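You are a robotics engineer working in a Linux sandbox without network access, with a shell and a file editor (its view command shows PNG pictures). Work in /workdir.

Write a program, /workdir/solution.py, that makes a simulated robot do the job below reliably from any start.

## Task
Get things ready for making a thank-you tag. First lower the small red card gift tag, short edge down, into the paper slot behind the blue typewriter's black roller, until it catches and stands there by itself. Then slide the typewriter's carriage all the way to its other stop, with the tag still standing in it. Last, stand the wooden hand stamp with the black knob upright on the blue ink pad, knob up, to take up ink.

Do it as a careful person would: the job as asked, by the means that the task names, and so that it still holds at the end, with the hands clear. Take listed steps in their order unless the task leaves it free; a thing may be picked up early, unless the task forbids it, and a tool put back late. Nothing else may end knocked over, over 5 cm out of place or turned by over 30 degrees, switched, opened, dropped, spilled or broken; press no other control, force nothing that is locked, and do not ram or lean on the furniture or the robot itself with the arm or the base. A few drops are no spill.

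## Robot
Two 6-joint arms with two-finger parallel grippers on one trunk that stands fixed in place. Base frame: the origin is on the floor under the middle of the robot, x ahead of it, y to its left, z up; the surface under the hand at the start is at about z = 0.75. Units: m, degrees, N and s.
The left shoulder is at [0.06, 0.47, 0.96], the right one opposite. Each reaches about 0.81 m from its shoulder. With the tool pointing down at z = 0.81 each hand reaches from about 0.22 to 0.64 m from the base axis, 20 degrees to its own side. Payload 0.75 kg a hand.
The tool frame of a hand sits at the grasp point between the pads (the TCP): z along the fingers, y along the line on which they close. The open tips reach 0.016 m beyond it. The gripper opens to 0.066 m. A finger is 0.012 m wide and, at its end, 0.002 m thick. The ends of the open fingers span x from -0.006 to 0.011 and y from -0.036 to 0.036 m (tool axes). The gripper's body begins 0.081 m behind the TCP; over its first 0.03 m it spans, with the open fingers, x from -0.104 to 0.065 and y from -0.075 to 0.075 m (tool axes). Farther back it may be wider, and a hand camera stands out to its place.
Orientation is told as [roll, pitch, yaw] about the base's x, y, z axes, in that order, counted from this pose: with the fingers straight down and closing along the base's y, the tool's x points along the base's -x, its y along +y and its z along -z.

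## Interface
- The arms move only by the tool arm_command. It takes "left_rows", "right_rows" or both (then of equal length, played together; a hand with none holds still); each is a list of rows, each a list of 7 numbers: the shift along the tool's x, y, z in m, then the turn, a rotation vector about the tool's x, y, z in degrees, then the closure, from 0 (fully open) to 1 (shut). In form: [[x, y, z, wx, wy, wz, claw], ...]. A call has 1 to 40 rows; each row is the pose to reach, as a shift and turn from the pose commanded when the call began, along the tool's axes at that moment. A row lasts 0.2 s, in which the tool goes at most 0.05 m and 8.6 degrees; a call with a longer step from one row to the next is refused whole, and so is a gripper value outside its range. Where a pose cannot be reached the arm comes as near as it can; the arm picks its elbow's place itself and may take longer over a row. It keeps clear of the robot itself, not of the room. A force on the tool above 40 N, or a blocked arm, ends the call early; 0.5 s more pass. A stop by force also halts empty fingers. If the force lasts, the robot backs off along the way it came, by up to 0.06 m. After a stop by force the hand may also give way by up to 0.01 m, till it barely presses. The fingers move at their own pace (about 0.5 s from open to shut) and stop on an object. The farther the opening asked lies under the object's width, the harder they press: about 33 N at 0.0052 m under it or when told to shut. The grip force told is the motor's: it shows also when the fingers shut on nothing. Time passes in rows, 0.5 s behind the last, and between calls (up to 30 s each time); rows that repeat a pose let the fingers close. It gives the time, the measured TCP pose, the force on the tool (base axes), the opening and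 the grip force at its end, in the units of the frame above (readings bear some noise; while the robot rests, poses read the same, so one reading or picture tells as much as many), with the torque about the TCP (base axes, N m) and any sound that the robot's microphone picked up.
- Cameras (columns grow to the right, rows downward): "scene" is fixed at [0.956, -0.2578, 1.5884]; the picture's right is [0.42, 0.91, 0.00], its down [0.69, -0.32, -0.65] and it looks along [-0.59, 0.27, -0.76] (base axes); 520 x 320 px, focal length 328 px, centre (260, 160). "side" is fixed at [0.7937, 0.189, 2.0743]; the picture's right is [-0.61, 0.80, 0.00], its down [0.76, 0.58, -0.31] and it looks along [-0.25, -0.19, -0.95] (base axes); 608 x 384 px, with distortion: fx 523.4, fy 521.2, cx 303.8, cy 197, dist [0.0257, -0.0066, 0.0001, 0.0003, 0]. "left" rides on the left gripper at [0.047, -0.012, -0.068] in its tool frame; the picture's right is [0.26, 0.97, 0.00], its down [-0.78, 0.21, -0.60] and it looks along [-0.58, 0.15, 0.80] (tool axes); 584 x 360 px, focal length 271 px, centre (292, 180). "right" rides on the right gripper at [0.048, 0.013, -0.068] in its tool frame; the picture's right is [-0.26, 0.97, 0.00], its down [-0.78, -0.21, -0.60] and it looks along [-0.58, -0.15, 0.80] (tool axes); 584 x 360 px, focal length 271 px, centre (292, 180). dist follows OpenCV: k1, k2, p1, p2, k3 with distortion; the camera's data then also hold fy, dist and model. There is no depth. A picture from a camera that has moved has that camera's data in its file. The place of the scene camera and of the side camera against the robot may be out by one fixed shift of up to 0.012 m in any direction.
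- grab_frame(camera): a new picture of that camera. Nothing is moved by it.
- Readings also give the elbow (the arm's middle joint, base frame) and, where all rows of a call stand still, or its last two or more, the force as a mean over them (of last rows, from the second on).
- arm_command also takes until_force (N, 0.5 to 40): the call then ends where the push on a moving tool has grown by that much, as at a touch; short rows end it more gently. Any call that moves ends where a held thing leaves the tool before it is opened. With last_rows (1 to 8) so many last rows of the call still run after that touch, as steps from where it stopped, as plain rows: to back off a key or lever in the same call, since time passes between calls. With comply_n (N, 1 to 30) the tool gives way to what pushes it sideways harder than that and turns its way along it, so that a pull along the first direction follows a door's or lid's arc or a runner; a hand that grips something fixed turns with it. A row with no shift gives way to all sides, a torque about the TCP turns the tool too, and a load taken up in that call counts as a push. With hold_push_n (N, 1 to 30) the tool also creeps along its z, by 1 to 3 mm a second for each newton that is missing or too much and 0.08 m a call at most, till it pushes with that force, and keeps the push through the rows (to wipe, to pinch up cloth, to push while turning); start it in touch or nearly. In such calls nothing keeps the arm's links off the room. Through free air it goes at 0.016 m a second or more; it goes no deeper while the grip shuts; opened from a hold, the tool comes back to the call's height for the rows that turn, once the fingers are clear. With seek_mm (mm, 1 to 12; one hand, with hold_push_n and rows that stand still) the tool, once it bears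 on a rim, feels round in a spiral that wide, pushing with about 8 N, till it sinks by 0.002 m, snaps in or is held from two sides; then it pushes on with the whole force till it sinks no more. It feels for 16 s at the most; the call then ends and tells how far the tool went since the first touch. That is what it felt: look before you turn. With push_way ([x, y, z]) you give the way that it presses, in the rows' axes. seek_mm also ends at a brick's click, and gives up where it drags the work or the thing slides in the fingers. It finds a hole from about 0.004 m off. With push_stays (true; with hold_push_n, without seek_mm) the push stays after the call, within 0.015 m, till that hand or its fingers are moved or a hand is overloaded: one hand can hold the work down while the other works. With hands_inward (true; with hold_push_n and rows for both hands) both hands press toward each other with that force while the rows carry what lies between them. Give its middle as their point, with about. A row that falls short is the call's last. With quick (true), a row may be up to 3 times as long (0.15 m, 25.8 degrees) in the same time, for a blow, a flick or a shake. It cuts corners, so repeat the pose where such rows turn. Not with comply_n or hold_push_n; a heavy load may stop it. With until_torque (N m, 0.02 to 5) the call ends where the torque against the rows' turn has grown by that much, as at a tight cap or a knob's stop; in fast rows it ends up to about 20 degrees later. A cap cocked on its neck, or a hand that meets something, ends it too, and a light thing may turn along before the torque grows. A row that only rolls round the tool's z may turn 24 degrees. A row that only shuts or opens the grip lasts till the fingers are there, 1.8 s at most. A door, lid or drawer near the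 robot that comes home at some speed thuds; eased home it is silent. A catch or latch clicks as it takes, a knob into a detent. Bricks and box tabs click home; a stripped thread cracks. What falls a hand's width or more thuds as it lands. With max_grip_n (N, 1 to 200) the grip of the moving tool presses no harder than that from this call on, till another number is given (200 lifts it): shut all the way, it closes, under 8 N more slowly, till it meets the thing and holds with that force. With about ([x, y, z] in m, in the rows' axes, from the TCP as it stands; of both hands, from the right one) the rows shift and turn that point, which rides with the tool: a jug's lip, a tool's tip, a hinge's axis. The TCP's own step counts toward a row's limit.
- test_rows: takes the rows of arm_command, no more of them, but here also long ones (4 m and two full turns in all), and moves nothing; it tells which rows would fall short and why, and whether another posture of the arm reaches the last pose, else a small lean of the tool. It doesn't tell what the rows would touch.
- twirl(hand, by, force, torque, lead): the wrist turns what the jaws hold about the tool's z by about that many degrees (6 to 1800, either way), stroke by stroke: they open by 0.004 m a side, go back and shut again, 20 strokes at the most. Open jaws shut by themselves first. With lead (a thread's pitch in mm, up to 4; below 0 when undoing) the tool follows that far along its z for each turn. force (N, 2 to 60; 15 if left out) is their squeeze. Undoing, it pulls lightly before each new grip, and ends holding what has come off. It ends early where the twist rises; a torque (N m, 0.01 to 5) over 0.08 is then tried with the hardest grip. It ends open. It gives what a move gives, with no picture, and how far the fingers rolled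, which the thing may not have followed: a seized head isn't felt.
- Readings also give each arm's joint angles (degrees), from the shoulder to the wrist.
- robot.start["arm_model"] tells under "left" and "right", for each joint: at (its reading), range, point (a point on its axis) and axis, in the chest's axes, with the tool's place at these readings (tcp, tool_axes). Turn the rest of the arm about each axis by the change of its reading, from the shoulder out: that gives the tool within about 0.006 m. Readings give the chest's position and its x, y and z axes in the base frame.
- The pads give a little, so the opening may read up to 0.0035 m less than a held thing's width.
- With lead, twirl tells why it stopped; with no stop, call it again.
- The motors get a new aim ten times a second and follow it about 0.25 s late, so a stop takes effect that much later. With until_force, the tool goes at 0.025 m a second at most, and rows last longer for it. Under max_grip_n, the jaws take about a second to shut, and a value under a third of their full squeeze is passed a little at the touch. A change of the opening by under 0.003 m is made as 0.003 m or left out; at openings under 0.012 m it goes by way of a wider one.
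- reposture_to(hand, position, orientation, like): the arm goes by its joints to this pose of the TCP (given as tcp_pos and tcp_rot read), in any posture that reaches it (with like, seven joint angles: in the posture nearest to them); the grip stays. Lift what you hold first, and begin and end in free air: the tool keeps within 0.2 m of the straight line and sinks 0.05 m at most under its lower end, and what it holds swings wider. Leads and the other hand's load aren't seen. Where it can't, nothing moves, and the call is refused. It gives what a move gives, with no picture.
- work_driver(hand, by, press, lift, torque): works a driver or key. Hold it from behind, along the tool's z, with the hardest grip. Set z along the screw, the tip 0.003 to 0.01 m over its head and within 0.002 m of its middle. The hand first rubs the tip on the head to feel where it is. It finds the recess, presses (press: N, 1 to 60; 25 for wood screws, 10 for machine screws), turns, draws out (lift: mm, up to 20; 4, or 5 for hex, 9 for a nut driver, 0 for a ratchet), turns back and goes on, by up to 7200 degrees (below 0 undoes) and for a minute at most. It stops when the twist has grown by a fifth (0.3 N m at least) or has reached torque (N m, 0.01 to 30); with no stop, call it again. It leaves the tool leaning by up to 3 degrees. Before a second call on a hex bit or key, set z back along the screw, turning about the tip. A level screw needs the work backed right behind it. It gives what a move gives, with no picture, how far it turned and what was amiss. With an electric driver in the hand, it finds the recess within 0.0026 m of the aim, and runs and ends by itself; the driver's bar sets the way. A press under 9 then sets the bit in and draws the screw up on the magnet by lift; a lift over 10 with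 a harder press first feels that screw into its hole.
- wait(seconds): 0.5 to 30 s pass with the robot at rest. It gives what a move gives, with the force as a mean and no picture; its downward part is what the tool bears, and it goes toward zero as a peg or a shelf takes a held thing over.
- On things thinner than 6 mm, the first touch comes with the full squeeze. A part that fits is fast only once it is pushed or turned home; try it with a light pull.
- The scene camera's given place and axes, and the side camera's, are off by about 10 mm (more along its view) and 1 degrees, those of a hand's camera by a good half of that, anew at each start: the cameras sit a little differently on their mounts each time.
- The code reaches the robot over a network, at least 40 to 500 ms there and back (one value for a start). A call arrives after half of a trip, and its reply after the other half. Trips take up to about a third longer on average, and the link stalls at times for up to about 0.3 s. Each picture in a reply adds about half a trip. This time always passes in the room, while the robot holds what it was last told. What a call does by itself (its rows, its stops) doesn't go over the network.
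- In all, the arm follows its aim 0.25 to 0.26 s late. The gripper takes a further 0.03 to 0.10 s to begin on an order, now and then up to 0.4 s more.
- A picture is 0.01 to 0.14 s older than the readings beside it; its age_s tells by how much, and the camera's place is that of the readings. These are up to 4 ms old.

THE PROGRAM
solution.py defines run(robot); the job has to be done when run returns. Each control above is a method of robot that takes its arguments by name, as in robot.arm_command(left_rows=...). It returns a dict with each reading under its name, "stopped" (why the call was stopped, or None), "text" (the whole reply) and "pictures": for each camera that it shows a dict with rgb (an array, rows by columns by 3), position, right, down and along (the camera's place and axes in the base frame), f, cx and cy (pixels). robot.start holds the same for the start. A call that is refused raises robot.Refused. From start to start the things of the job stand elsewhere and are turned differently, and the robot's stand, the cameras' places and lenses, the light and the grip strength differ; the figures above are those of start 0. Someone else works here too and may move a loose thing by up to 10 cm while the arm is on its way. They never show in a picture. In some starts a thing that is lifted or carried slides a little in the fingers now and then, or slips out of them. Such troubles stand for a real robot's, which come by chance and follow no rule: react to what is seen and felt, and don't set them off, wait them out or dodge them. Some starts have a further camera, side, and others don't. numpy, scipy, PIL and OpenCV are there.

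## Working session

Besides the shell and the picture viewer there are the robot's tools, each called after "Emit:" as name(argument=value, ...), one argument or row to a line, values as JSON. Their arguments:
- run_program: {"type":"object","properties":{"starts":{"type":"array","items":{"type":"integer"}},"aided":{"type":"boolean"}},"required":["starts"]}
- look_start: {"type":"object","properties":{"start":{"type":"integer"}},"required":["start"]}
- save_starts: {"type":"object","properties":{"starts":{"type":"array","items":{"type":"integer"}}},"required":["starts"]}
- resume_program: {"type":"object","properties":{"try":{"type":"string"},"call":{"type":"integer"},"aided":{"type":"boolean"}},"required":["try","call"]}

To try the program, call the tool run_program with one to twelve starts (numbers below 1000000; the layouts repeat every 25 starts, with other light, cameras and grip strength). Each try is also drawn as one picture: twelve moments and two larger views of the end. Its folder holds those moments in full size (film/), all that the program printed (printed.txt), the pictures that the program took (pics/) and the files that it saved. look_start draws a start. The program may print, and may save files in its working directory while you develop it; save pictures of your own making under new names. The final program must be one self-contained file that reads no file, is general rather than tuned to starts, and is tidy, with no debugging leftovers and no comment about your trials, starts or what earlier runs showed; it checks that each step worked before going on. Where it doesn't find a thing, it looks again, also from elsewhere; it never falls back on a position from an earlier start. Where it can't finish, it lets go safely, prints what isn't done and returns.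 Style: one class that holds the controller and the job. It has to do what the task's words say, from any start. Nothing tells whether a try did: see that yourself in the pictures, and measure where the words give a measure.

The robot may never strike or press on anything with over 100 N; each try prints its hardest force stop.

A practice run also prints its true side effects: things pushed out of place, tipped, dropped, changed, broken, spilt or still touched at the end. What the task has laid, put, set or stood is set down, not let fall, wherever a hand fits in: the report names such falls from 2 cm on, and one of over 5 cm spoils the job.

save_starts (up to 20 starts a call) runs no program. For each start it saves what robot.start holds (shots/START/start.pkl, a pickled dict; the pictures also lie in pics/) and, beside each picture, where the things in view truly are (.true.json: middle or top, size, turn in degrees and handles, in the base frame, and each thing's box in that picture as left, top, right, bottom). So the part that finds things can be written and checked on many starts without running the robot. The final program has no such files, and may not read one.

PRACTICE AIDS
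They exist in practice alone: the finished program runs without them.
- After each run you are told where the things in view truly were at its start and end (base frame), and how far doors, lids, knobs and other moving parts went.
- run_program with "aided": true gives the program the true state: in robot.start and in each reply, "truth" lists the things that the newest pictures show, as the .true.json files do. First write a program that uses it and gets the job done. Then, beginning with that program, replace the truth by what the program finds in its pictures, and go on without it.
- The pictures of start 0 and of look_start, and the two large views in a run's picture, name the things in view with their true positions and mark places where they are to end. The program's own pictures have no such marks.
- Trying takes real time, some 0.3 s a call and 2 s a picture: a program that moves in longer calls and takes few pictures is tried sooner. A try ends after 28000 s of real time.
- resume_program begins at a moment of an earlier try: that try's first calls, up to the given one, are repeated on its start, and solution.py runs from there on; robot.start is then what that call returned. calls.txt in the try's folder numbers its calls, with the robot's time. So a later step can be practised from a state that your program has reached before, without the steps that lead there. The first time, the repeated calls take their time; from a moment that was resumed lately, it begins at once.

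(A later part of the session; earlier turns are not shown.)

```bash
cd /workdir && cat src/p0_head.py src/p3_core.py
```

```text
"""Stands a gift tag in a typewriter, slides the carriage across and stands a stamp on its ink pad.

The things are found by fitting their shapes to the cameras' pictures. The same fits tell how far the hands
truly lie from their readings, so each grasp and each setting down is aimed by what a hand's camera just saw.
"""
from contextlib import suppress
from copy import copy
from functools import lru_cache
from types import SimpleNamespace

import cv2
import numpy as np
from scipy.ndimage import distance_transform_edt, map_coordinates
from scipy.spatial import ConvexHull
from scipy.spatial.transform import Rotation

TABLE, DARK, BLUE, WHITE, RED, NAVY, WOOD, OTHER = range(8)
EDGE_NOISE = 0.8  # pixels

HANDS = ("left", "right")
CARRIER = {"tag": "right", "stamp": "left"}
TRIES = 6
TOOL_DOWN = np.diag([-1.0, 1.0, -1.0])
FULL_OPENING = 0.066
JOINTS = [0, 1, 3, 4, 5, 6]  # the readings that belong to real joints
JOINT_DOUBT = (1.5, 1, 1.2, 3, 2.5, 3)  # degrees by which they may be off
FINGER_MIDDLE = (0.003, 0, 0)
JOINT_PLAY = ((-0.2, 0.1, -0.25, -0.3, -0.3, -0.15), (0.2, 2.1, 1.0, 0.1, 0.3, 0.2))  # degrees: rising, falling
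PLAY_RANGE = np.array([0.2, 1.0, 0.8, 0.6, 0.5, 0.3])
JOINT_GIVE = np.array([0.38, 0.07, 0.08, 0.3, 0.45, 1.6])  # degrees for each N m
JOINT_ROOM = np.array([(10, 10, 38, 12, 6, 12), (-10, -10, -12, -12, -6, -12)])  # degrees kept from the limits

TABLE_TOP = 0.75
POT_HEIGHT = 0.0687
SLOT_FLOOR, SLOT_LIP, SLOT_MOUTH = 0.083, 0.123, -0.001
SAFE_HEIGHT = 1.0  # the tool clears everything on the table here
TRAVEL = 0.09
ROLLER_END = (-0.022, -0.156, 0.104)
TAG_HALF = 0.05
KNOB_HEIGHT = 0.055
KNOB_OPENING = 0.044
PAD_HEIGHT = 0.015
PAD_SPOTS = [(x, y) for x in (0, 0.013, -0.013) for y in (0, 0.013, -0.013)]
TURNS = np.radians(np.arange(0, 360, 15))
KNOB_TILTS = (0, 20, -20, 35, -35, -43, -50)  # degrees; below 0 the hand's camera is on the upper side
SLIDES = {"tag": np.array([6, 0.6, 6, 1.2, 1.2, 10]),  # mm and degrees by which a thing may slide in the fingers
          "stamp": np.array([6, 1.5, 6, 6, 12, 12])}
LOOKOUTS = {"left": [(0.35, 0.25), (0.55, 0.25), (0.35, 0.42), (0.55, 0.42), (0.25, 0.15), (0.62, 0.12)],
            "right": [(0.52, -0.33), (0.42, -0.12), (0.4, -0.4), (0.6, -0.2), (0.55, -0.48)]}

# The share of a body's outline that has to show in a picture.
NEEDED = {"typewriter": 0.75, "carriage": 0.65, "tag": 0.65, "stamp": 0.52, "pad": 0.6, "left": 0.7, "right": 0.7}

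# For each thing: its patches as (colour, height, radius), where they lie along its x, after how many degrees it
# looks the same again, and the heights at which it may rest.
CLUES = {"typewriter": ([(BLUE, 0.07, 0.1)], -0.11, 360, [0]),
         "tag": ([(RED, 0.0, 0.03)], 0.0, 360, [POT_HEIGHT, 0]),
         "stamp": ([(WOOD, 0.015, 0.025), (DARK, 0.055, 0.014)], 0.0, 180, [0, PAD_HEIGHT]),
         "pad": ([(NAVY, 0.015, 0.04)], 0.0, 180, [0])}

class Trouble(Exception):
    """A step of the job cannot be finished."""


class TagJob:
    """Moves the arms, keeps track of where everything is, and does the job."""

    def __init__(self, robot):
        self.robot = robot
        start = robot.start
        chest = frame_from(start["chest position"], start["chest axes"])
        self.arms = {hand: make_arm(start["arm_model"][hand], chest) for hand in HANDS}
        self.fixed_cameras = [camera for camera in start["pictures"] if camera not in HANDS]
        models = {"typewriter": typewriter_model(), "carriage": carriage_model(), "tag": tag_model(),
                  "stamp": stamp_model(), "pad": pad_model()}
        names = [*HANDS, *(hand + " arm" for hand in HANDS), *(camera + " eye" for camera in start["pictures"]), *models]
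        self.bodies = {name: SimpleNamespace(model=models.get(name), parent=None, anchor=None, home=None,
                                             slot=slice(6 * k, 6 * k + 6)) for k, name in enumerate(names)}
        self.error = np.zeros(6 * len(names))
        self.spread = np.zeros((len(self.error),) * 2)
        self.dice, self.leniency = np.random.default_rng(0), 0.0
        self.note(start)
        for hand, arm in self.arms.items():
            arm.aim, arm.seen_at = arm.angles, arm.angles
            self.doubt_arm(hand)
        for camera, picture in start["pictures"].items():
            stated = make_view(picture).stated
            if camera in HANDS:
                self.place(camera + " eye", inverse(self.arms[camera].read) @ stated, (5, 4, 6, 0.6, 0.6, 0.6), camera)
            else:
                self.place(camera + " eye", stated, (12, 12, 12, 1, 1, 1))

    # ------------------------------------------------------------ moving

    def note(self, reply):
        """Takes in the readings of a reply."""
        self.reply = reply
        for hand, arm in self.arms.items():
            turn = Rotation.from_euler("xyz", reply[hand + "_tcp_rot"], degrees=True).as_matrix() @ TOOL_DOWN
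            arm.read = pose(reply[hand + "_tcp_pos"], turn)
            arm.angles = solve(arm, arm.read, np.array(reply[hand + "_joint angles"])[JOINTS])[0]
            arm.width, arm.force = reply[hand + "_width"], np.array(reply[hand + "_wrist_force"])

    def reach(self, hand, goal, near):
        """The joint readings, near the given ones, at which the hand truly is at a pose, and whether it gets there."""
        offsets = self.error[self.bodies[hand + " arm"].slot]
        angles, reached = solve(self.arms[hand], goal @ inverse(self.on_parent(hand, self.error)), near + offsets)
        return angles - offsets, reached

    def posture(self, hand, goal, near=None):
        """Joint angles for a pose with room to spare at every joint, close to the given ones; None if there are none."""
        arm = self.arms[hand]
        near = arm.angles if near is None else near
        angles, reached = self.reach(hand, goal, np.r_[np.clip(near[:3], (-40, 0, 60), (60, 40, 130)), near[3:]])
        if not reached:
            angles, reached = self.reach(hand, goal, np.array([15.0, 20, 100, 0, 60, 0]))
        found = []
        for flip in (0, 1) if reached else ():
            option = angles * [1, 1, 1, 1, 1 - 2 * flip, 1] + [0, 0, 0, 180 * flip, 0, 180 * flip]
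            option[[3, 5]] = (option[[3, 5]] + 180) % 360 - 180
            option, fine = self.reach(hand, goal, option)
            if fine and np.allclose(option, np.clip(option, *(arm.limits + JOINT_ROOM))):
                found.append(option)
        return min(found, key=lambda option: np.abs(option - near).sum() + abs(option[3]), default=None)

    def swing(self, hand, goal, angles=None):
        """Goes to a pose in free air by the joints, in shorter hops where the arm refuses a long one."""
        arm = self.arms[hand]
        angles = self.posture(hand, goal) if angles is None else angles
        if angles is None:
            raise Trouble(f"the {hand} hand cannot reach {goal[:3, 3].round(2)}")
        hops = [angles]
        while hops:
            tool = forward(arm, hops[-1])[0]
            turn = Rotation.from_matrix(tool[:3, :3] @ TOOL_DOWN).as_euler("xyz", degrees=True)
            try:
                self.note(self.robot.reposture_to(hand=hand, position=tool[:3, 3].tolist(), orientation=turn.tolist(),
                                                  like=np.insert(hops[-1], 2, 0).tolist()))
            except self.robot.Refused as refusal:
                if np.abs(hops[-1] - arm.angles).max() < 12:
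                    raise Trouble(f"the {hand} arm refused to move: {refusal}")
                hops.append(0.55 * arm.angles + 0.45 * hops[-1])
                continue
            arm.aim = hops.pop()
            if self.reply["stopped"]:
                arm.aim = arm.angles
                raise Trouble(f"the {hand} hand was stopped: {self.reply['stopped']}")

    def send(self, hand, aims, **options):
        """Commands these joint angles one after the other, as rows; tells whether they all ran."""
        arm = self.arms[hand]
        steps = []
        for last, aim in zip([arm.aim, *aims], aims):
            far, turn = gap(forward(arm, last)[0], forward(arm, aim)[0])
            steps.extend(np.linspace(last, aim, int(max(far / 0.04, turn / 7)) + 2)[1:])
        for first in range(0, len(steps), 40):
            origin = inverse(forward(arm, arm.aim)[0])
            frames = [origin @ forward(arm, aim)[0] for aim in steps[first:first + 40]]
            rows = [np.r_[frame[:3, 3], np.degrees(turn_of(frame)), arm.claw].tolist() for frame in frames]
            self.note(self.robot.arm_command(**{hand + "_rows": rows}, **options))
            if self.reply["stopped"] or "out of reach" in self.reply["text"]:
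                arm.aim = arm.angles
                return False
            arm.aim = steps[first + len(rows) - 1]
        _, points, axes = forward(arm, arm.angles)
        felt = JOINT_GIVE[0] * np.cross(axes[0], points[4] - points[0]) @ arm.force
        if abs(arm.angles[0] - arm.aim[0] - felt) > 1.3:  # under a high load the arm may give way unasked
            arm.aim = arm.angles - (felt, 0, 0, 0, 0, 0)
        return True

    def glide(self, hand, goal, pace=0.03, free=True):
        """Goes straight to a pose, leading each joint by the play that its friction causes; like send."""
        arm = self.arms[hand]
        origin = self.where(hand)
        far, turn = gap(origin, goal)
        angles = turned_at = arm.angles
        lag, way, aims = arm.angles - arm.aim, np.zeros(6), []
        for share in np.linspace(0, 1, int(max(far, turn / 220) / pace) + 2)[1:]:
            angles, reached = self.reach(hand, between(origin, goal, share), angles)
            if not reached:
                raise Trouble(f"the {hand} hand cannot reach {goal[:3, 3].round(2)}")
            moves = np.abs(angles - turned_at) > 0.08
            way = np.where(moves, np.sign(angles - turned_at), way)
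            turned_at = np.where(moves, angles, turned_at)
            lag = np.where(moves, np.where(way > 0, *arm.play), lag)
            aims.append(angles - lag)
        done = self.send(hand, aims)
        if done and free:
            learned = arm.play + 0.6 * np.array([way > 0, way < 0]) * (arm.angles - arm.aim - arm.play)
            arm.play = JOINT_PLAY + np.clip(learned - JOINT_PLAY, -PLAY_RANGE, PLAY_RANGE)
        return done

    def move(self, hand, goal, within=0.01, pace=0.03):
        """Goes straight to a pose in free air and corrects until it is within that distance."""
        for _ in range(5):
            if not self.glide(hand, goal, pace):
                raise Trouble(f"the {hand} hand was stopped: {self.reply['stopped']}")
            far, turn = gap(self.where(hand), goal)
            if far + 0.001 * turn < within:
                return

    def haul(self, hand, goal, force):
        """Draws what is held to a pose, leading each joint by its play and by what the force takes, then eases off."""
        arm = self.arms[hand]
        angles = self.reach(hand, goal, arm.angles)[0]
        tool, points, axes = forward(arm, angles)
        way = solve(arm, pose(0.006 * unit(force)) @ tool, angles)[0] - angles
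        aim = angles - np.where(way > 0, *arm.play) + JOINT_GIVE * (np.cross(axes, tool[:3, 3] - points) @ force)
        rows = int(gap(forward(arm, arm.aim)[0], forward(arm, aim)[0])[0] / 0.005) + 2
        return self.send(hand, [*np.linspace(arm.aim, aim, rows + 1)[1:], aim, aim, aim - way])

    def relax(self, hand):
        """Takes the strain out of an arm that holds on to something."""
        arm = self.arms[hand]
        self.send(hand, list(np.linspace(arm.aim, arm.angles - arm.play.mean(axis=0), 4)[1:]))

    def withdraw(self, hand):
        """Takes a hand out by the way it came in, and up to where it and its load clear everything."""
        arm = self.arms[hand]
        way_in, arm.way_in = arm.way_in, None
        if way_in is not None:
            self.move(hand, way_in, pace=0.015)
        rise = SAFE_HEIGHT + 0.04 * (self.bodies["tag"].parent == hand) - self.where(hand)[2, 3]
        if rise > 0.015:
            self.move(hand, pose((0, 0, rise)) @ self.where(hand))

    def park(self, hand):
        self.withdraw(hand)
        self.swing(hand, aiming((0.38, 0.42 if hand == "left" else -0.42, SAFE_HEIGHT), heading(0, 0), (0, 1, 0)))

    def grip(self, hand, width, **options):
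        arm = self.arms[hand]
        arm.claw = float(np.clip(1 - width / FULL_OPENING, 0, 1))
        self.send(hand, [arm.aim] * 4, **options)

    # ------------------------------------------------------------ knowing where things are
    # Each body has a pose in its parent's frame, and one Kalman filter holds the errors of all these poses
    # (mm and degrees). An arm's errors are the offsets of its six joint readings.

    def on_parent(self, name, error):
        body = self.bodies[name]
        error = error[body.slot]
        if name.endswith(" arm"):
            arm = self.arms[name.split()[0]]
            return forward(arm, arm.angles + error)[0]
        return pose(error[:3] / 1000) @ body.anchor @ pose(turn=np.radians(error[3:]))

    def where(self, name):
        """The pose of a body in the base frame."""
        parent, own = self.bodies[name].parent, self.on_parent(name, self.error)
        return self.where(parent) @ own if parent else own

    def place(self, name, anchor, doubt, parent=None):
        """Sets a body's pose anew; doubt is in mm along the parent's axes and degrees about its own."""
        body = self.bodies[name]
        body.anchor, body.parent = anchor, parent
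        self.error[body.slot] = self.spread[body.slot] = self.spread[:, body.slot] = 0
        self.loosen(name, doubt)

    def loosen(self, name, doubt):
        slot = self.bodies[name].slot
        self.spread[slot, slot] += np.diag(np.square(doubt))

    def doubt_arm(self, hand):
        """Forgets what has been learnt about an arm's errors."""
        self.place(hand + " arm", None, JOINT_DOUBT)
        self.place(hand, pose(FINGER_MIDDLE), (1, 1, 2, 0.4, 0.6, 0.3), hand + " arm")

    def known(self, name):
        return self.bodies[name].anchor is not None

    def beliefs(self):
        return self.error.copy(), self.spread.copy(), {name: copy(body) for name, body in self.bodies.items()}

    def believe(self, beliefs):
        self.error, self.spread = beliefs[0].copy(), beliefs[1].copy()
        self.bodies = {name: copy(body) for name, body in beliefs[2].items()}

    def picture(self, camera):
        """A new view; the hands' errors have drifted with their postures since the last one."""
        for hand, arm in self.arms.items():
            drift = np.sqrt(min(np.linalg.norm(arm.angles - arm.seen_at) / 100, 1) + 0.03)
            self.loosen(hand, drift * np.array([1.3, 1.3, 1.3, 0.3, 0.3, 0.3]))
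            self.bodies[hand].model, arm.seen_at = gripper_model(max(arm.width, 0)), arm.angles
        view = make_view(self.robot.grab_frame(camera=camera)["pictures"][camera])
        view.eye = camera + " eye"
        return view

    def seen_from(self, view, name):
        return inverse(self.where(view.eye)) @ self.where(name)

    def outline_of(self, view, name, points=400):
        """The outline that a body should show, with about so many points at most."""
        scene = [(body.model, self.seen_from(view, other)) for other, body in self.bodies.items()
                 if body.model is not None and self.known(other)]
        return outline(view, self.bodies[name].model, self.seen_from(view, name), scene, points)

    def slopes(self, view, name, points):
        """Pixels of a body's points, and how they change with each error."""
        eye, placed = inverse(self.where(view.eye)), apply(self.where(name), points)
        pixels = project(view, apply(eye, placed))
        slopes = np.zeros(pixels.shape + self.error.shape)
        for link, sign in ((name, 1), (view.eye, -1)):
            while link:
                body, undone = self.bodies[link], inverse(self.where(link))
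                parent = self.where(body.parent) if body.parent else np.eye(4)
                for k in range(body.slot.start, body.slot.stop):
                    nudged = self.on_parent(link, self.error + 0.001 * (np.arange(len(self.error)) == k))
                    moved = project(view, apply(eye @ parent @ nudged @ undone, placed))
                    slopes[..., k] += sign * (moved - pixels) / 0.001
                link = body.parent
        return pixels, slopes

    def correct(self, view, name, points, targets, normals, softness, prior):
        """Moves the errors so that points come to their targets along the normals; gives the spread that is left."""
        for _ in range(2):
            pixels, slopes = self.slopes(view, name, points)
            slopes = np.einsum("nak,na->nk", slopes, normals)
            miss = ((targets - pixels) * normals).sum(axis=1)
            weights = min(1, 60 / len(miss)) / (1 + (miss / softness) ** 2) / EDGE_NOISE ** 2
            spread = np.linalg.solve(np.eye(len(prior)) + self.spread @ (slopes.T * weights) @ slopes, self.spread)
            self.error = prior + spread @ (slopes.T * weights) @ (miss + slopes @ (self.error - prior))
        return (spread + spread.T) / 2

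    def align(self, view, name):
        """Shifts and turns a body's outline onto the picture, as far as it is in doubt."""
        line = self.outline_of(view, name, 150)
        if len(line.points) < 8:
            return
        slopes = self.slopes(view, name, line.points)[1].mean(axis=0)
        radius = np.clip(3 * np.sqrt(np.linalg.eigvalsh(slopes @ self.spread @ slopes.T)[-1]), 4, 80)
        centre, options = line.pixels.mean(axis=0), []
        for roll in np.radians([0, -3, 3, -6, 6] if radius > 12 else [0]):
            pixels = (line.pixels - centre) @ cv2.Rodrigues(np.array([0, 0, roll]))[0][:2, :2] + centre
            shift, score = best_shift(view, line, pixels, radius)
            options.append((score, pixels + shift))
        targets = max(options, key=lambda option: option[0])[1]
        self.correct(view, name, line.points, targets, line.out, 100, self.error)

    def settle(self, view, name, prior):
        """Draws a body's outline onto the nearest borders. Gives the share of it that shows, and the new spread."""
        share, spread = 0, self.spread
        for reach in (9, 6, 4, 3, 3):
            line = self.outline_of(view, name)
            offsets, clear = find_edges(view, line, reach)
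            good = clear > 0.27
            if good.sum() < 10:
                return 0, spread
            share = line.weight @ (good & (np.abs(offsets) < line.slack))
            targets = line.pixels + offsets[:, None] * line.out
            spread = self.correct(view, name, line.points[good], targets[good], line.out[good], reach / 4, prior)
        return share, spread

    def fit(self, view, name, needed=0.0, tries=8, discount=0.0):
        """Fits a body to a view. Gives the share of its outline that shows, or 0 and no change if that is too little."""
        prior, needed = self.error, max(needed, NEEDED[name] - max(discount, self.leniency))
        best = (0, prior, self.spread)
        for attempt in range(tries):
            self.error = self.dice.multivariate_normal(prior, 2 * self.spread, check_valid="ignore") if attempt else prior
            self.align(view, name)
            share, spread = self.settle(view, name, prior)
            if share > max(best[0], needed):
                best = (share, self.error, spread)
            if best[0] > 0.89 - 0.015 * attempt:
                break
        share, self.error, self.spread = best
        return share

    def refit(self, view, name, doubt):
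        """Fits a body that has hardly shifted or, failing that, has shifted by about the doubt given; like fit."""
        before = self.beliefs()
        best, after = 0, before
        for scale in (0.15, 1):
            self.believe(before)
            self.loosen(name, scale * np.array(doubt))
            share = self.fit(view, name, best + 0.05, 4)
            if share:
                best, after = share, self.beliefs()
            if best > 0.88:
                break
        self.believe(after)
        return best

    def over_pad(self, frame):
        return self.known("pad") and (np.abs((inverse(self.where("pad")) @ frame)[:2, 3]) < (0.052, 0.04)).all()

    def guesses(self, view, name, height):
        """Poses at this height in which a thing might stand in a view, each with a score."""
        clues, middle, period, _ = CLUES[name]
        eye, model = self.where(view.eye), self.bodies[name].model
        scene = [(self.bodies[hand].model, self.seen_from(view, hand)) for hand in HANDS]
        for x, y in patches(view, eye, [(colour, height + z, radius) for colour, z, radius in clues]):
            if name == "stamp" and self.over_pad(upright(x, y, 0, 0)) != (height > 0):
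                continue
            for yaw in np.radians(np.arange(0, period, 15)):
                frame = upright(x, y, height, yaw) @ pose([-middle, 0, 0])
                seen = inverse(eye) @ frame
                line = outline(view, model, seen, scene + [(model, seen)], 120)
                if len(line.points) >= 12:
                    radius = np.clip(0.7 * clues[0][2] * view.f / seen[2, 3], 4, 50)
                    shift, score = best_shift(view, line, line.pixels, radius)
                    ends = rays_at(view, line.pixels.mean(axis=0) + [[0, 0], shift]) @ eye[:3, :3].T
                    slide = np.diff(ends * (TABLE_TOP + height + clues[0][1] - eye[2, 3]) / ends[:, 2:], axis=0)[0]
                    yield score, pose(slide) @ frame

    def find(self, view, name, needed):
        """Searches a whole view for a thing. Gives its share like fit."""
        guesses = [guess for height in CLUES[name][3] for guess in self.guesses(view, name, height)]
        best, before = 0, self.beliefs()
        after = before
        for _, frame in sorted(guesses, key=lambda guess: -guess[0])[:4]:
            self.believe(before)
            self.place(name, frame, (10, 10, 2, 0.3, 0.3, 8))
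            prior, spread = self.error, self.spread
            share = self.fit(view, name, needed, 2)
            if share > best:
                self.spread = spread
                self.loosen(name, (300, 300, 0, 0, 0, 90))  # the guess itself is no evidence
                self.spread = self.settle(view, name, prior)[1]
                best, after = share, self.beliefs()
        self.believe(after)
        return best
```

```bash
cd /workdir && cat src/p4_job.py
```

```text
    def spot(self, view, name):
        """Finds a loose thing in a view, near where it was or anywhere else; tells whether it showed."""
        before = self.beliefs()
        near = self.known(name) and self.refit(view, name, (12, 12, 0, 0, 0, 8))
        if near < NEEDED[name] + 0.2:
            after = self.beliefs()
            self.believe(before)
            if self.find(view, name, max(NEEDED[name], near) + 0.08):
                return True
            self.believe(after)
        return near > 0

    def see_typewriter(self, view, search=False, discount=0.0):
        """Fits the typewriter and its carriage to a view; tells whether the typewriter showed."""
        seen = self.known("typewriter") and self.fit(view, "typewriter", discount=discount)
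        if search and seen < 0.85 and self.find(view, "typewriter", seen + 0.05):
            seen = True
            if not self.known("carriage"):
                self.place("carriage", pose(), (0.5, 0, 0.7, 0, 0, 0), "typewriter")
            self.loosen("carriage", (0, 3, 0, 0, 0, 0))
        if seen and not self.fit(view, "carriage", discount=discount) and search:
            self.refit(view, "carriage", (0, 30, 0, 0, 0, 0))
        return seen > 0

    def watch_typewriter(self, hand, discount=0.0):
        """A hand's view of the typewriter, which has to be where it was; if need be, one from higher up."""
        for again in (False, True):
            if again:
                self.move(hand, pose((0, 0, 0.03)) @ self.where(hand))
            view = self.picture(hand)
            if self.see_typewriter(view, discount=discount):
                return view
        raise Trouble("the typewriter does not show where it was")

    def look_round(self):
        """Looks for everything that is loose with the fixed cameras; tells whether the typewriter showed."""
        seen = False
        for camera in self.fixed_cameras:
            view = self.picture(camera)
            seen |= self.see_typewriter(view, True)
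            for name in ("tag", "pad", "stamp"):
                if self.bodies[name].parent is None:
                    self.spot(view, name)
        return seen

    def overlook(self, hand, x, y):
        """A pose at a safe height from which the hand's camera sees a place on the table, clear of the fingers."""
        out = np.array([x, y]) - self.arms[hand].points[0, :2]
        azimuth = np.degrees(np.arctan2(out[1], out[0]))
        tilt = np.clip(100 * (np.linalg.norm(out) - 0.45), -15, 25)
        tool = aiming((0, 0, SAFE_HEIGHT), heading(azimuth, tilt), heading(azimuth + 90, 90))
        eye = self.bodies[hand + " eye"].anchor[:3, 3]
        seen = apply(tool, eye + 0.33 * unit([-0.38, -5 * eye[1], 1]))
        return pose((x - seen[0], y - seen[1], 0)) @ tool

    def seek(self, hand, name):
        """Looks for a loose thing with a hand's camera: first where it was last seen, then from other places."""
        places = [self.where(name)[:2, 3]] if self.known(name) else []
        for x, y in places + LOOKOUTS[hand]:
            if self.posture(hand, self.overlook(hand, x, y)) is not None:
                self.swing(hand, self.overlook(hand, x, y))
                view = self.picture(hand)
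                self.see_typewriter(view)
                if self.spot(view, name):
                    return
        raise Trouble(f"the {name} is nowhere to be seen")

    def sight_typewriter(self, hand):
        """Looks at the typewriter from two postures, which also tells how far the arm's joint readings are off."""
        side, sightings = 1 if hand == "left" else -1, 0
        for x, y, azimuth, tilt in ((-0.15, 0.07, 180, 10), (-0.1, 0.2, -90, 20), (-0.18, 0.12, 180, 0),
                                    (-0.05, 0.17, -130, 25), (-0.2, 0.03, 180, 15)):
            frame = self.where("typewriter") if self.known("typewriter") else upright(0.5, -0.05, 0, 0)
            closing = (0, 1, 0) if azimuth == 180 else heading(side * azimuth + 90, 90)
            goal = frame @ aiming((x, side * y, SAFE_HEIGHT - TABLE_TOP), heading(side * azimuth, tilt), closing)
            if sightings < 2 and self.posture(hand, goal) is not None:
                self.swing(hand, goal)
                sightings += self.see_typewriter(self.picture(hand), True)
        self.park(hand)
        if not sightings:
            raise Trouble("the typewriter is nowhere to be seen")

    def survey(self):
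        """Learns where each hand's camera sits from the fingers that it shows, and finds the things."""
        for hand, side in zip(HANDS, (1, -1)):
            self.withdraw(hand)
            for x, y in ((0.39, 0.44), (0.45, 0.38), (0.42, 0.52)):
                self.swing(hand, aiming((x, side * y + 0.04, SAFE_HEIGHT), heading(180, 15), (0, 1, 0)))
                view = self.picture(hand)
                self.bodies[hand].model = gripper_model(self.arms[hand].width, DARK)
                if self.fit(view, hand, tries=20):
                    break
            else:
                raise Trouble(f"the {hand} camera does not show the fingers")
        self.look_round()
        for hand in HANDS:
            self.sight_typewriter(hand)

    # ------------------------------------------------------------ holding things

    def lane(self, tool):
        """The way out from a grasp: a little up, back along the fingers, then straight up."""
        back = pose((0, 0, 0.012)) @ tool @ pose((0, 0, -0.08))
        return [tool, back, pose((0, 0, SAFE_HEIGHT - back[2, 3])) @ back]

    def in_hand(self, name):
        return self.bodies[name].parent == CARRIER[name]

    def take_up(self, name, held, doubt):
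        """Shuts the fingers on a thing, which from now on goes with the hand."""
        self.grip(CARRIER[name], 0)
        self.bodies[name].home = self.where(name)
        self.place(name, held, doubt, CARRIER[name])

    def check_hold(self, name, view=None):
        """Measures how a thing sits in the fingers, and forgets where it is if it has left them."""
        hand = CARRIER[name]
        view = view or self.picture(hand)
        seen = any(self.refit(view, name, scale * SLIDES[name]) for scale in (1, 2.5))
        if not (seen if name == "tag" else self.arms[hand].width > 0.008):
            self.place(name, None, np.zeros(6))
            raise Trouble(f"the {name} is not in the fingers")

    def carrying(self, name, goal):
        """The hand's pose at which what it holds is at this goal."""
        return goal @ inverse(self.where(name)) @ self.where(CARRIER[name])

    def set_down(self, name, goal):
        """Lowers a thing the last bit to where it rests, lets go of it and draws back."""
        hand = CARRIER[name]
        self.glide(hand, pose((0, 0, -0.003)) @ self.carrying(name, goal), 0.004, False)
        self.relax(hand)
        self.place(name, goal, (3, 3, 1, 1, 1, 3))
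        self.grip(hand, KNOB_OPENING)
        self.arms[hand].way_in = self.lane(self.where(hand))[1]
        self.move(hand, self.arms[hand].way_in, pace=0.015)

    def put_back(self, name):
        """Takes what a hand holds back to where it came from."""
        hand, home = CARRIER[name], self.bodies[name].home
        self.withdraw(hand)
        low, back, top = self.lane(self.carrying(name, home))
        self.swing(hand, top)
        self.move(hand, back)
        self.move(hand, pose((0, 0, 0.012)) @ low, 0.003, 0.015)
        self.set_down(name, home)
        self.withdraw(hand)

    # ------------------------------------------------------------ the tag

    def tag_in_slot(self, height):
        """The tag's pose with its foot at this height. It comes in a little from the side, toward the slot's middle."""
        aside = 0.005 + 0.4 * (height - SLOT_FLOOR)
        return self.where("carriage") @ pose((SLOT_MOUTH, -aside, height + TAG_HALF), (0, np.pi / 2, 0))

    def tag_foot(self):
        """The middle of the tag's lower edge in the carriage's frame, and how far the tag leans (degrees)."""
        tag = inverse(self.where("carriage")) @ self.where("tag")
        return apply(tag, (TAG_HALF, 0, 0)), np.degrees(np.arccos(np.clip(-tag[2, 0], -1, 1)))

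    def take_tag(self):
        """Takes the tag by a corner that overhangs its pot."""
        self.seek("right", "tag")
        if self.where("tag")[2, 3] < TABLE_TOP + POT_HEIGHT / 2:
            raise Trouble("the tag lies flat on the table")
        corner = (-0.041, -0.02, 0)
        for lean in (30, 35, 40, 45, 50):
            held = inverse(aiming(corner, heading(lean, 90), (0, 0, 1)))
            angles = self.posture("right", self.tag_in_slot(SLOT_LIP + 0.03) @ inverse(held))
            if angles is not None and angles[2] > 48:
                break

        def goal(back, up):
            grasp = aiming(corner, heading(lean, 80), (0, 0, 1))
            return pose((0, 0, up)) @ self.where("tag") @ grasp @ pose((0, 0, -back))

        self.swing("right", goal(0.08, 0.13))
        self.grip("right", 0.032)
        self.arms["right"].way_in = goal(0.08, 0.03)
        for back, up in ((0.08, 0.03), (0.04, 0.004), (0, 0.004)):
            self.move("right", goal(back, up), 0.003 if back else 0.002, 0.03 if back else 0.015)
            seen = self.spot(self.picture("right"), "tag")
            if not seen or gap(self.where("right"), goal(back, up))[0] > 0.006 + 0.4 * back:
                raise Trouble("the tag is not where it was")
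        self.take_up("tag", held, (3, 0.5, 3, 1.5, 1.5, 3))
        self.arms["right"].way_in = None
        self.move("right", pose((0, 0, 0.05)) @ self.where("right"), pace=0.015)
        self.check_hold("tag")
        self.withdraw("right")

    def lower_to(self, height):
        """Brings the tag's foot to a height over or in the slot. Gives where both hands' cameras then see the foot."""
        moved = self.glide("right", self.carrying("tag", self.tag_in_slot(height)), 0.008, height > SLOT_LIP)
        self.refit(self.watch_typewriter("left"), "tag", SLIDES["tag"])
        view = self.picture("right")
        self.see_typewriter(view)
        self.check_hold("tag", view)
        foot, lean = self.tag_foot()
        astray = abs(foot[0]) > 0.005 or foot[2] > max(height, SLOT_FLOOR + 0.006) + 0.006 or lean > 8
        if not moved or astray and height < SLOT_LIP:
            raise Trouble("the tag does not go straight into the slot")
        return foot

    def lower_tag(self):
        """Lowers the tag in stages to the slot's floor and lets go of it, while the other hand's camera watches."""
        self.swing("left", self.where("carriage") @ aiming((-0.06, 0.2, 0.22), heading(-80, 28), (1, 0.17, 0)))
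        self.watch_typewriter("left")
        self.swing("right", pose((0, -0.03, 0)) @ self.carrying("tag", self.tag_in_slot(SLOT_LIP + 0.08)))
        self.check_hold("tag")
        for above in (0.04, 0.02):
            self.lower_to(SLOT_LIP + above)
        if all(abs(self.lower_to(SLOT_LIP + 0.008)[0] - SLOT_MOUTH) > near for near in (0.002, 0.002, 0.0025, 0.004)):
            raise Trouble("the tag does not line up with the slot")
        for depth in (0.005, 0.02):
            self.lower_to(SLOT_LIP - depth)
        if all(self.lower_to(SLOT_FLOOR - 0.001)[2] > SLOT_FLOOR + near for near in (0.002, 0.003, 0.005)):
            raise Trouble("the tag does not reach the slot's floor")
        self.place("tag", inverse(self.where("carriage")) @ self.where("tag"), (2, 2, 1, 2, 5, 2), "carriage")
        self.grip("right", 0.03)
        self.arms["right"].way_in = self.where("right") @ pose((0, 0, -0.06))
        self.withdraw("right")
        self.park("left")

    def inspect(self):
        """Looks at the carriage from above, and makes sure that the tag stands in it."""
        self.swing("right", self.where("carriage") @ aiming((-0.11, -0.13, 0.26), heading(50, 5), heading(140, 90)))
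        view = self.watch_typewriter("right")
        self.refit(view, "carriage", (0, 15, 0, 0, 0, 0))
        seen = any(self.refit(view, "tag", (2, along, 2, 2, 8, 8)) for along in (8, 30))
        middle = (inverse(self.where("carriage")) @ self.where("tag"))[:3, 3] - (0, 0, SLOT_FLOOR + TAG_HALF)
        if not seen or (np.abs(middle) > (0.012, 0.06, 0.01)).any() or self.tag_foot()[1] > 20:
            raise Trouble("the tag does not stand in the slot")

    def insert_tag(self):
        if self.bodies["tag"].parent is None:
            self.take_tag()
        if self.in_hand("tag"):
            self.lower_tag()
        self.inspect()

    # ------------------------------------------------------------ the carriage

    def travel(self):
        return (inverse(self.where("typewriter")) @ self.where("carriage"))[1, 3]

    def push_carriage(self):
        """Takes the roller's right knob and pushes the carriage along until it goes no farther."""
        def knob(back, up):
            fingers = heading(81, 43)
            grasp = aiming(np.add(ROLLER_END, (0, -back, up)), fingers, np.cross(fingers, (0, 1, 0)))
            return self.where("carriage") @ grasp

        arm = self.arms["right"]
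        self.swing("right", knob(0.04, 0.15))
        self.grip("right", 0.045)
        self.watch_typewriter("right")
        self.move("right", knob(0.015, 0.04), 0.004)
        self.watch_typewriter("right", 0.2)  # from so near, much of the outline lies in shade
        arm.way_in = knob(0.02, 0.05)
        self.move("right", knob(0, 0), 0.003, 0.015)
        self.grip("right", 0, max_grip_n=20)
        start, along = self.where("right"), self.where("typewriter")[:3, 1]
        first = aim = travel = self.travel()
        force, stalls = 16, 0
        while arm.width > 0.018 and travel < TRAVEL + 0.012 and stalls < np.clip(1000 * (TRAVEL - travel) + 2, 1, 5):
            aim = min(aim, travel + 0.002) + np.clip(TRAVEL + 0.002 - travel, 0.002, 0.03)
            moved = self.haul("right", pose((aim - first) * along) @ start, force * along)
            last, travel = travel, first + (self.where("right") - start)[:3, 3] @ along
            stalls = stalls + 1 if travel - last < (0.0007 if moved else 0.0015) else 0
            if (stalls or aim - travel > 0.004) and travel < TRAVEL - 0.002:
                force = min(force + 4, 32)
        self.relax("right")
        self.grip("right", 0.04, max_grip_n=200)
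        self.place("carriage", pose((0, min(travel, TRAVEL), 0)), (0.5, 4, 0.7, 0, 0, 0), "typewriter")
        self.loosen("typewriter", (2, 2, 0, 0, 0, 0.5))
        arm.way_in = pose((0, -0.02, 0.05)) @ self.where("right")
        self.withdraw("right")
        self.watch_typewriter("right")

    def slide_carriage(self):
        if self.travel() < TRAVEL - 0.003:
            self.push_carriage()
        self.inspect()
        if self.travel() < TRAVEL - 0.003:
            raise Trouble("the carriage is short of its stop")
        self.park("right")

    # ------------------------------------------------------------ the stamp

    def crowding(self, tool, held, travel):
        """The cost of how near a grasp's lane leads past the typewriter, with the carriage so far along."""
        low, back, top = (inverse(self.where("typewriter")) @ step for step in self.lane(tool))
        steps = [low, between(low, back, 0.3), between(low, back, 0.65), back, between(back, top, 0.3)]
        distance, room = room_by_typewriter(travel), np.inf
        for step in steps:
            room = min(room, distance(apply(step, hand_skin())), distance(apply(step @ held, stamp_skin())) + 0.006)
            if room < 0.002:
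                return np.inf
        return 3000 * max(0, 0.025 - room) + 10000 * max(0, 0.012 - room)

    def strain(self, tool):
        """The cost of how awkward a grasp's lane is for the left arm, and the joint angles at the lane's top."""
        arm, angles = self.arms["left"], self.posture("left", tool)
        headroom = apply(tool, hand_skin())[:, 2].min() - TABLE_TOP
        if angles is None or headroom < 0.008:
            return np.inf, arm.angles
        cost = 0
        for step in self.lane(tool):
            last, (angles, reached) = angles, self.reach("left", step, angles)
            spare = min(((angles - arm.limits - JOINT_ROOM) * [[1], [-1]]).min(), angles[4] * np.sign(last[4]) - 18)
            if not reached or spare < -7:
                return np.inf, arm.angles
            cost = max(cost, 4 * max(0, 3 - spare) + max(0, 35 - abs(angles[4])) + max(0, 55 - angles[2])
                       + 0.1 * abs(angles[3]))
        return cost + 8000 * max(0, 0.02 - headroom), angles

    def stamp_on_pad(self, turn, spot=(0, 0)):
        return self.where("pad") @ pose((*spot, PAD_HEIGHT), (0, 0, turn))

    def settings(self, held):
        """For each turn on the pad of the stamp, held like this: the cost of each spot, and the joint angles."""
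        costs, postures = np.full((len(TURNS), len(PAD_SPOTS)), np.inf), []
        for row, turn in zip(costs, TURNS):
            strain, angles = self.strain(self.stamp_on_pad(turn) @ inverse(held))
            if strain < np.inf:
                row[:] = [strain + self.crowding(self.stamp_on_pad(turn, spot) @ inverse(held), held, TRAVEL)
                          for spot in PAD_SPOTS]
            postures.append(angles)
        return costs, np.array(postures)

    def plan_grasp(self, travel):
        """The best grasp on the stamp's knob, the way to the pad included: its cost, pose and joint angles."""
        best = (np.inf, None, None)
        for tilt in KNOB_TILTS:
            if best[0] < abs(tilt) + 15:
                break
            first = aiming((0, 0, KNOB_HEIGHT), heading(0, tilt), (0, 1, 0))
            costs, postures = self.settings(inverse(first))
            for k, turn in enumerate(TURNS if costs.min() + abs(tilt) < best[0] else ()):
                grasp = pose(turn=(0, 0, turn)) @ first
                tool = self.where("stamp") @ grasp
                strain, angles = self.strain(tool)
                onward = costs + np.roll(overhang_costs(), k, axis=0) + swing_cost(postures, angles)[:, None]
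                cost = (abs(tilt) + strain + self.crowding(tool, inverse(grasp), travel) + onward.min()
                        + swing_cost(self.arms["left"].angles, angles))
                if cost < best[0]:
                    best = (cost, grasp, angles)
        return best

    def plan_setting(self):
        """The best pose on the pad for the stamp as it is held, and the joint angles atop its lane."""
        held = inverse(self.where("left")) @ self.where("stamp")
        costs, postures = self.settings(held)
        costs += overhang_costs() + swing_cost(postures, self.arms["left"].angles)[:, None]
        if costs.min() == np.inf:
            self.put_back("stamp")
            raise Trouble("there is no clear way to the pad with the stamp held like this")
        turn, spot = np.unravel_index(costs.argmin(), costs.shape)
        standing = self.stamp_on_pad(TURNS[turn], PAD_SPOTS[spot])
        angles = self.reach("left", self.lane(standing @ inverse(held))[2], postures[turn])[0]
        return inverse(self.where("pad")) @ standing, angles

    def check_unmoved(self, view, name, planned):
        """Makes sure, as far as a view tells, that a thing is near enough to where it was for the way planned."""
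        missing = len(self.outline_of(view, name).points) > 60 and not self.spot(view, name)
        far, turn = gap(planned, self.where(name))
        if missing or far > 0.02 or turn > 20:
            raise Trouble(f"the {name} is not where it was")

    def take_stamp(self):
        """Takes the stamp by its knob and lifts it."""
        _, grasp, angles = self.plan_grasp(TRAVEL if self.travel() > TRAVEL / 2 else 0)
        if grasp is None:
            raise Trouble("there is no clear way to take the stamp to the pad")
        planned = self.where("stamp")
        self.swing("left", None, angles)
        self.grip("left", KNOB_OPENING)
        self.arms["left"].way_in = self.lane(planned @ grasp)[1]
        for back in (0.09, 0.04, 0):
            self.move("left", self.where("stamp") @ grasp @ pose((0, 0, -back)), 0.003 + 0.05 * back, 0.015 + 0.2 * back)
            self.check_unmoved(self.picture("left"), "stamp", planned)
        self.take_up("stamp", inverse(grasp), (3, 1, 3, 2, 5, 5))
        self.move("left", pose((0, 0, 0.012)) @ self.where("left"), pace=0.01)
        self.withdraw("left")
        self.check_hold("stamp")

    def set_stamp(self):
        """Stands the stamp on the pad and lets go of it."""
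        standing, angles = self.plan_setting()
        planned = self.where("pad")
        self.swing("left", None, angles)
        self.check_hold("stamp")
        self.arms["left"].way_in = self.lane(self.carrying("stamp", planned @ standing))[1]
        for back in (0.08, 0.04, 0):
            goal = pose((0, 0, 0.012)) @ self.carrying("stamp", self.where("pad") @ standing) @ pose((0, 0, -back))
            self.move("left", goal, 0.004, 0.015 + 0.2 * back)
            view = self.picture("left")
            self.check_hold("stamp", view)
            self.check_unmoved(view, "pad", planned)
        self.set_down("stamp", self.where("pad") @ standing)
        self.withdraw("left")

    def inked(self):
        """Looks at the pad and the stamp; tells whether the stamp stands upright on the felt."""
        self.seek("left", "pad")
        self.seek("left", "stamp")
        stamp = inverse(self.where("pad")) @ self.where("stamp")
        return stamp[2, 2] > 0.99 and (np.abs(stamp[:3, 3] - (0, 0, PAD_HEIGHT)) < (0.03, 0.022, 0.005)).all()

    def take_stamp_early(self):
        """Picks the stamp up at once if the carriage is going to be in the way of that."""
        if not self.in_hand("stamp") and not self.inked() and self.plan_grasp(TRAVEL)[0] > self.plan_grasp(0)[0] + 15:
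            self.take_stamp()

    def ink_stamp(self):
        if not self.in_hand("stamp") and not self.inked():
            self.take_stamp()
        if self.in_hand("stamp"):
            self.set_stamp()
            if not self.inked():
                raise Trouble("the stamp does not stand upright on the pad")
        self.park("left")

    # ------------------------------------------------------------ the whole job

    def regroup(self, afresh):
        """Takes both hands out of the way and finds out how things stand; afresh, also how far the arms are off."""
        for name, hand in CARRIER.items():
            self.withdraw(hand)
            with suppress(Trouble):
                if self.in_hand(name):
                    self.check_hold(name)
        for hand in HANDS:
            self.park(hand)
        if not self.look_round() or afresh:
            for name, hand in CARRIER.items():
                if not self.in_hand(name):
                    self.doubt_arm(hand)
                    self.sight_typewriter(hand)

    def persist(self, step):
        """Does a step; after a setback it regroups and begins the step anew, a few times."""
        for attempt in range(1, TRIES + 1):
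            try:
                self.leniency = 0.04 * max(0, attempt - 2)
                if attempt > 1:
                    self.regroup(attempt > 2)
                return step()
            except (Trouble, self.robot.Refused) as trouble:
                print(f"Setback: {trouble}.")
        raise Trouble("too many setbacks")

    def let_go(self):
        """Puts back what the hands hold and takes them out of the way, as far as that can be done."""
        for name, hand in CARRIER.items():
            with suppress(Trouble, self.robot.Refused):
                if self.in_hand(name):
                    self.put_back(name)
                self.park(hand)

    def run(self):
        parts = [("standing the tag in the slot", [self.survey, self.insert_tag]),
                 ("sliding the carriage to its other stop", [self.take_stamp_early, self.slide_carriage]),
                 ("standing the stamp on the ink pad", [self.ink_stamp]),
                 ("making sure that the tag and the carriage have stayed", [self.slide_carriage])]
        try:
            while parts:
                for step in parts[0][1]:
                    self.persist(step)
                del parts[0]
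        except Trouble:
            self.let_go()
        print("Not done: " + "; ".join(label for label, _ in parts) + "." if parts else "The job is done.")


def run(robot):
    TagJob(robot).run()
```

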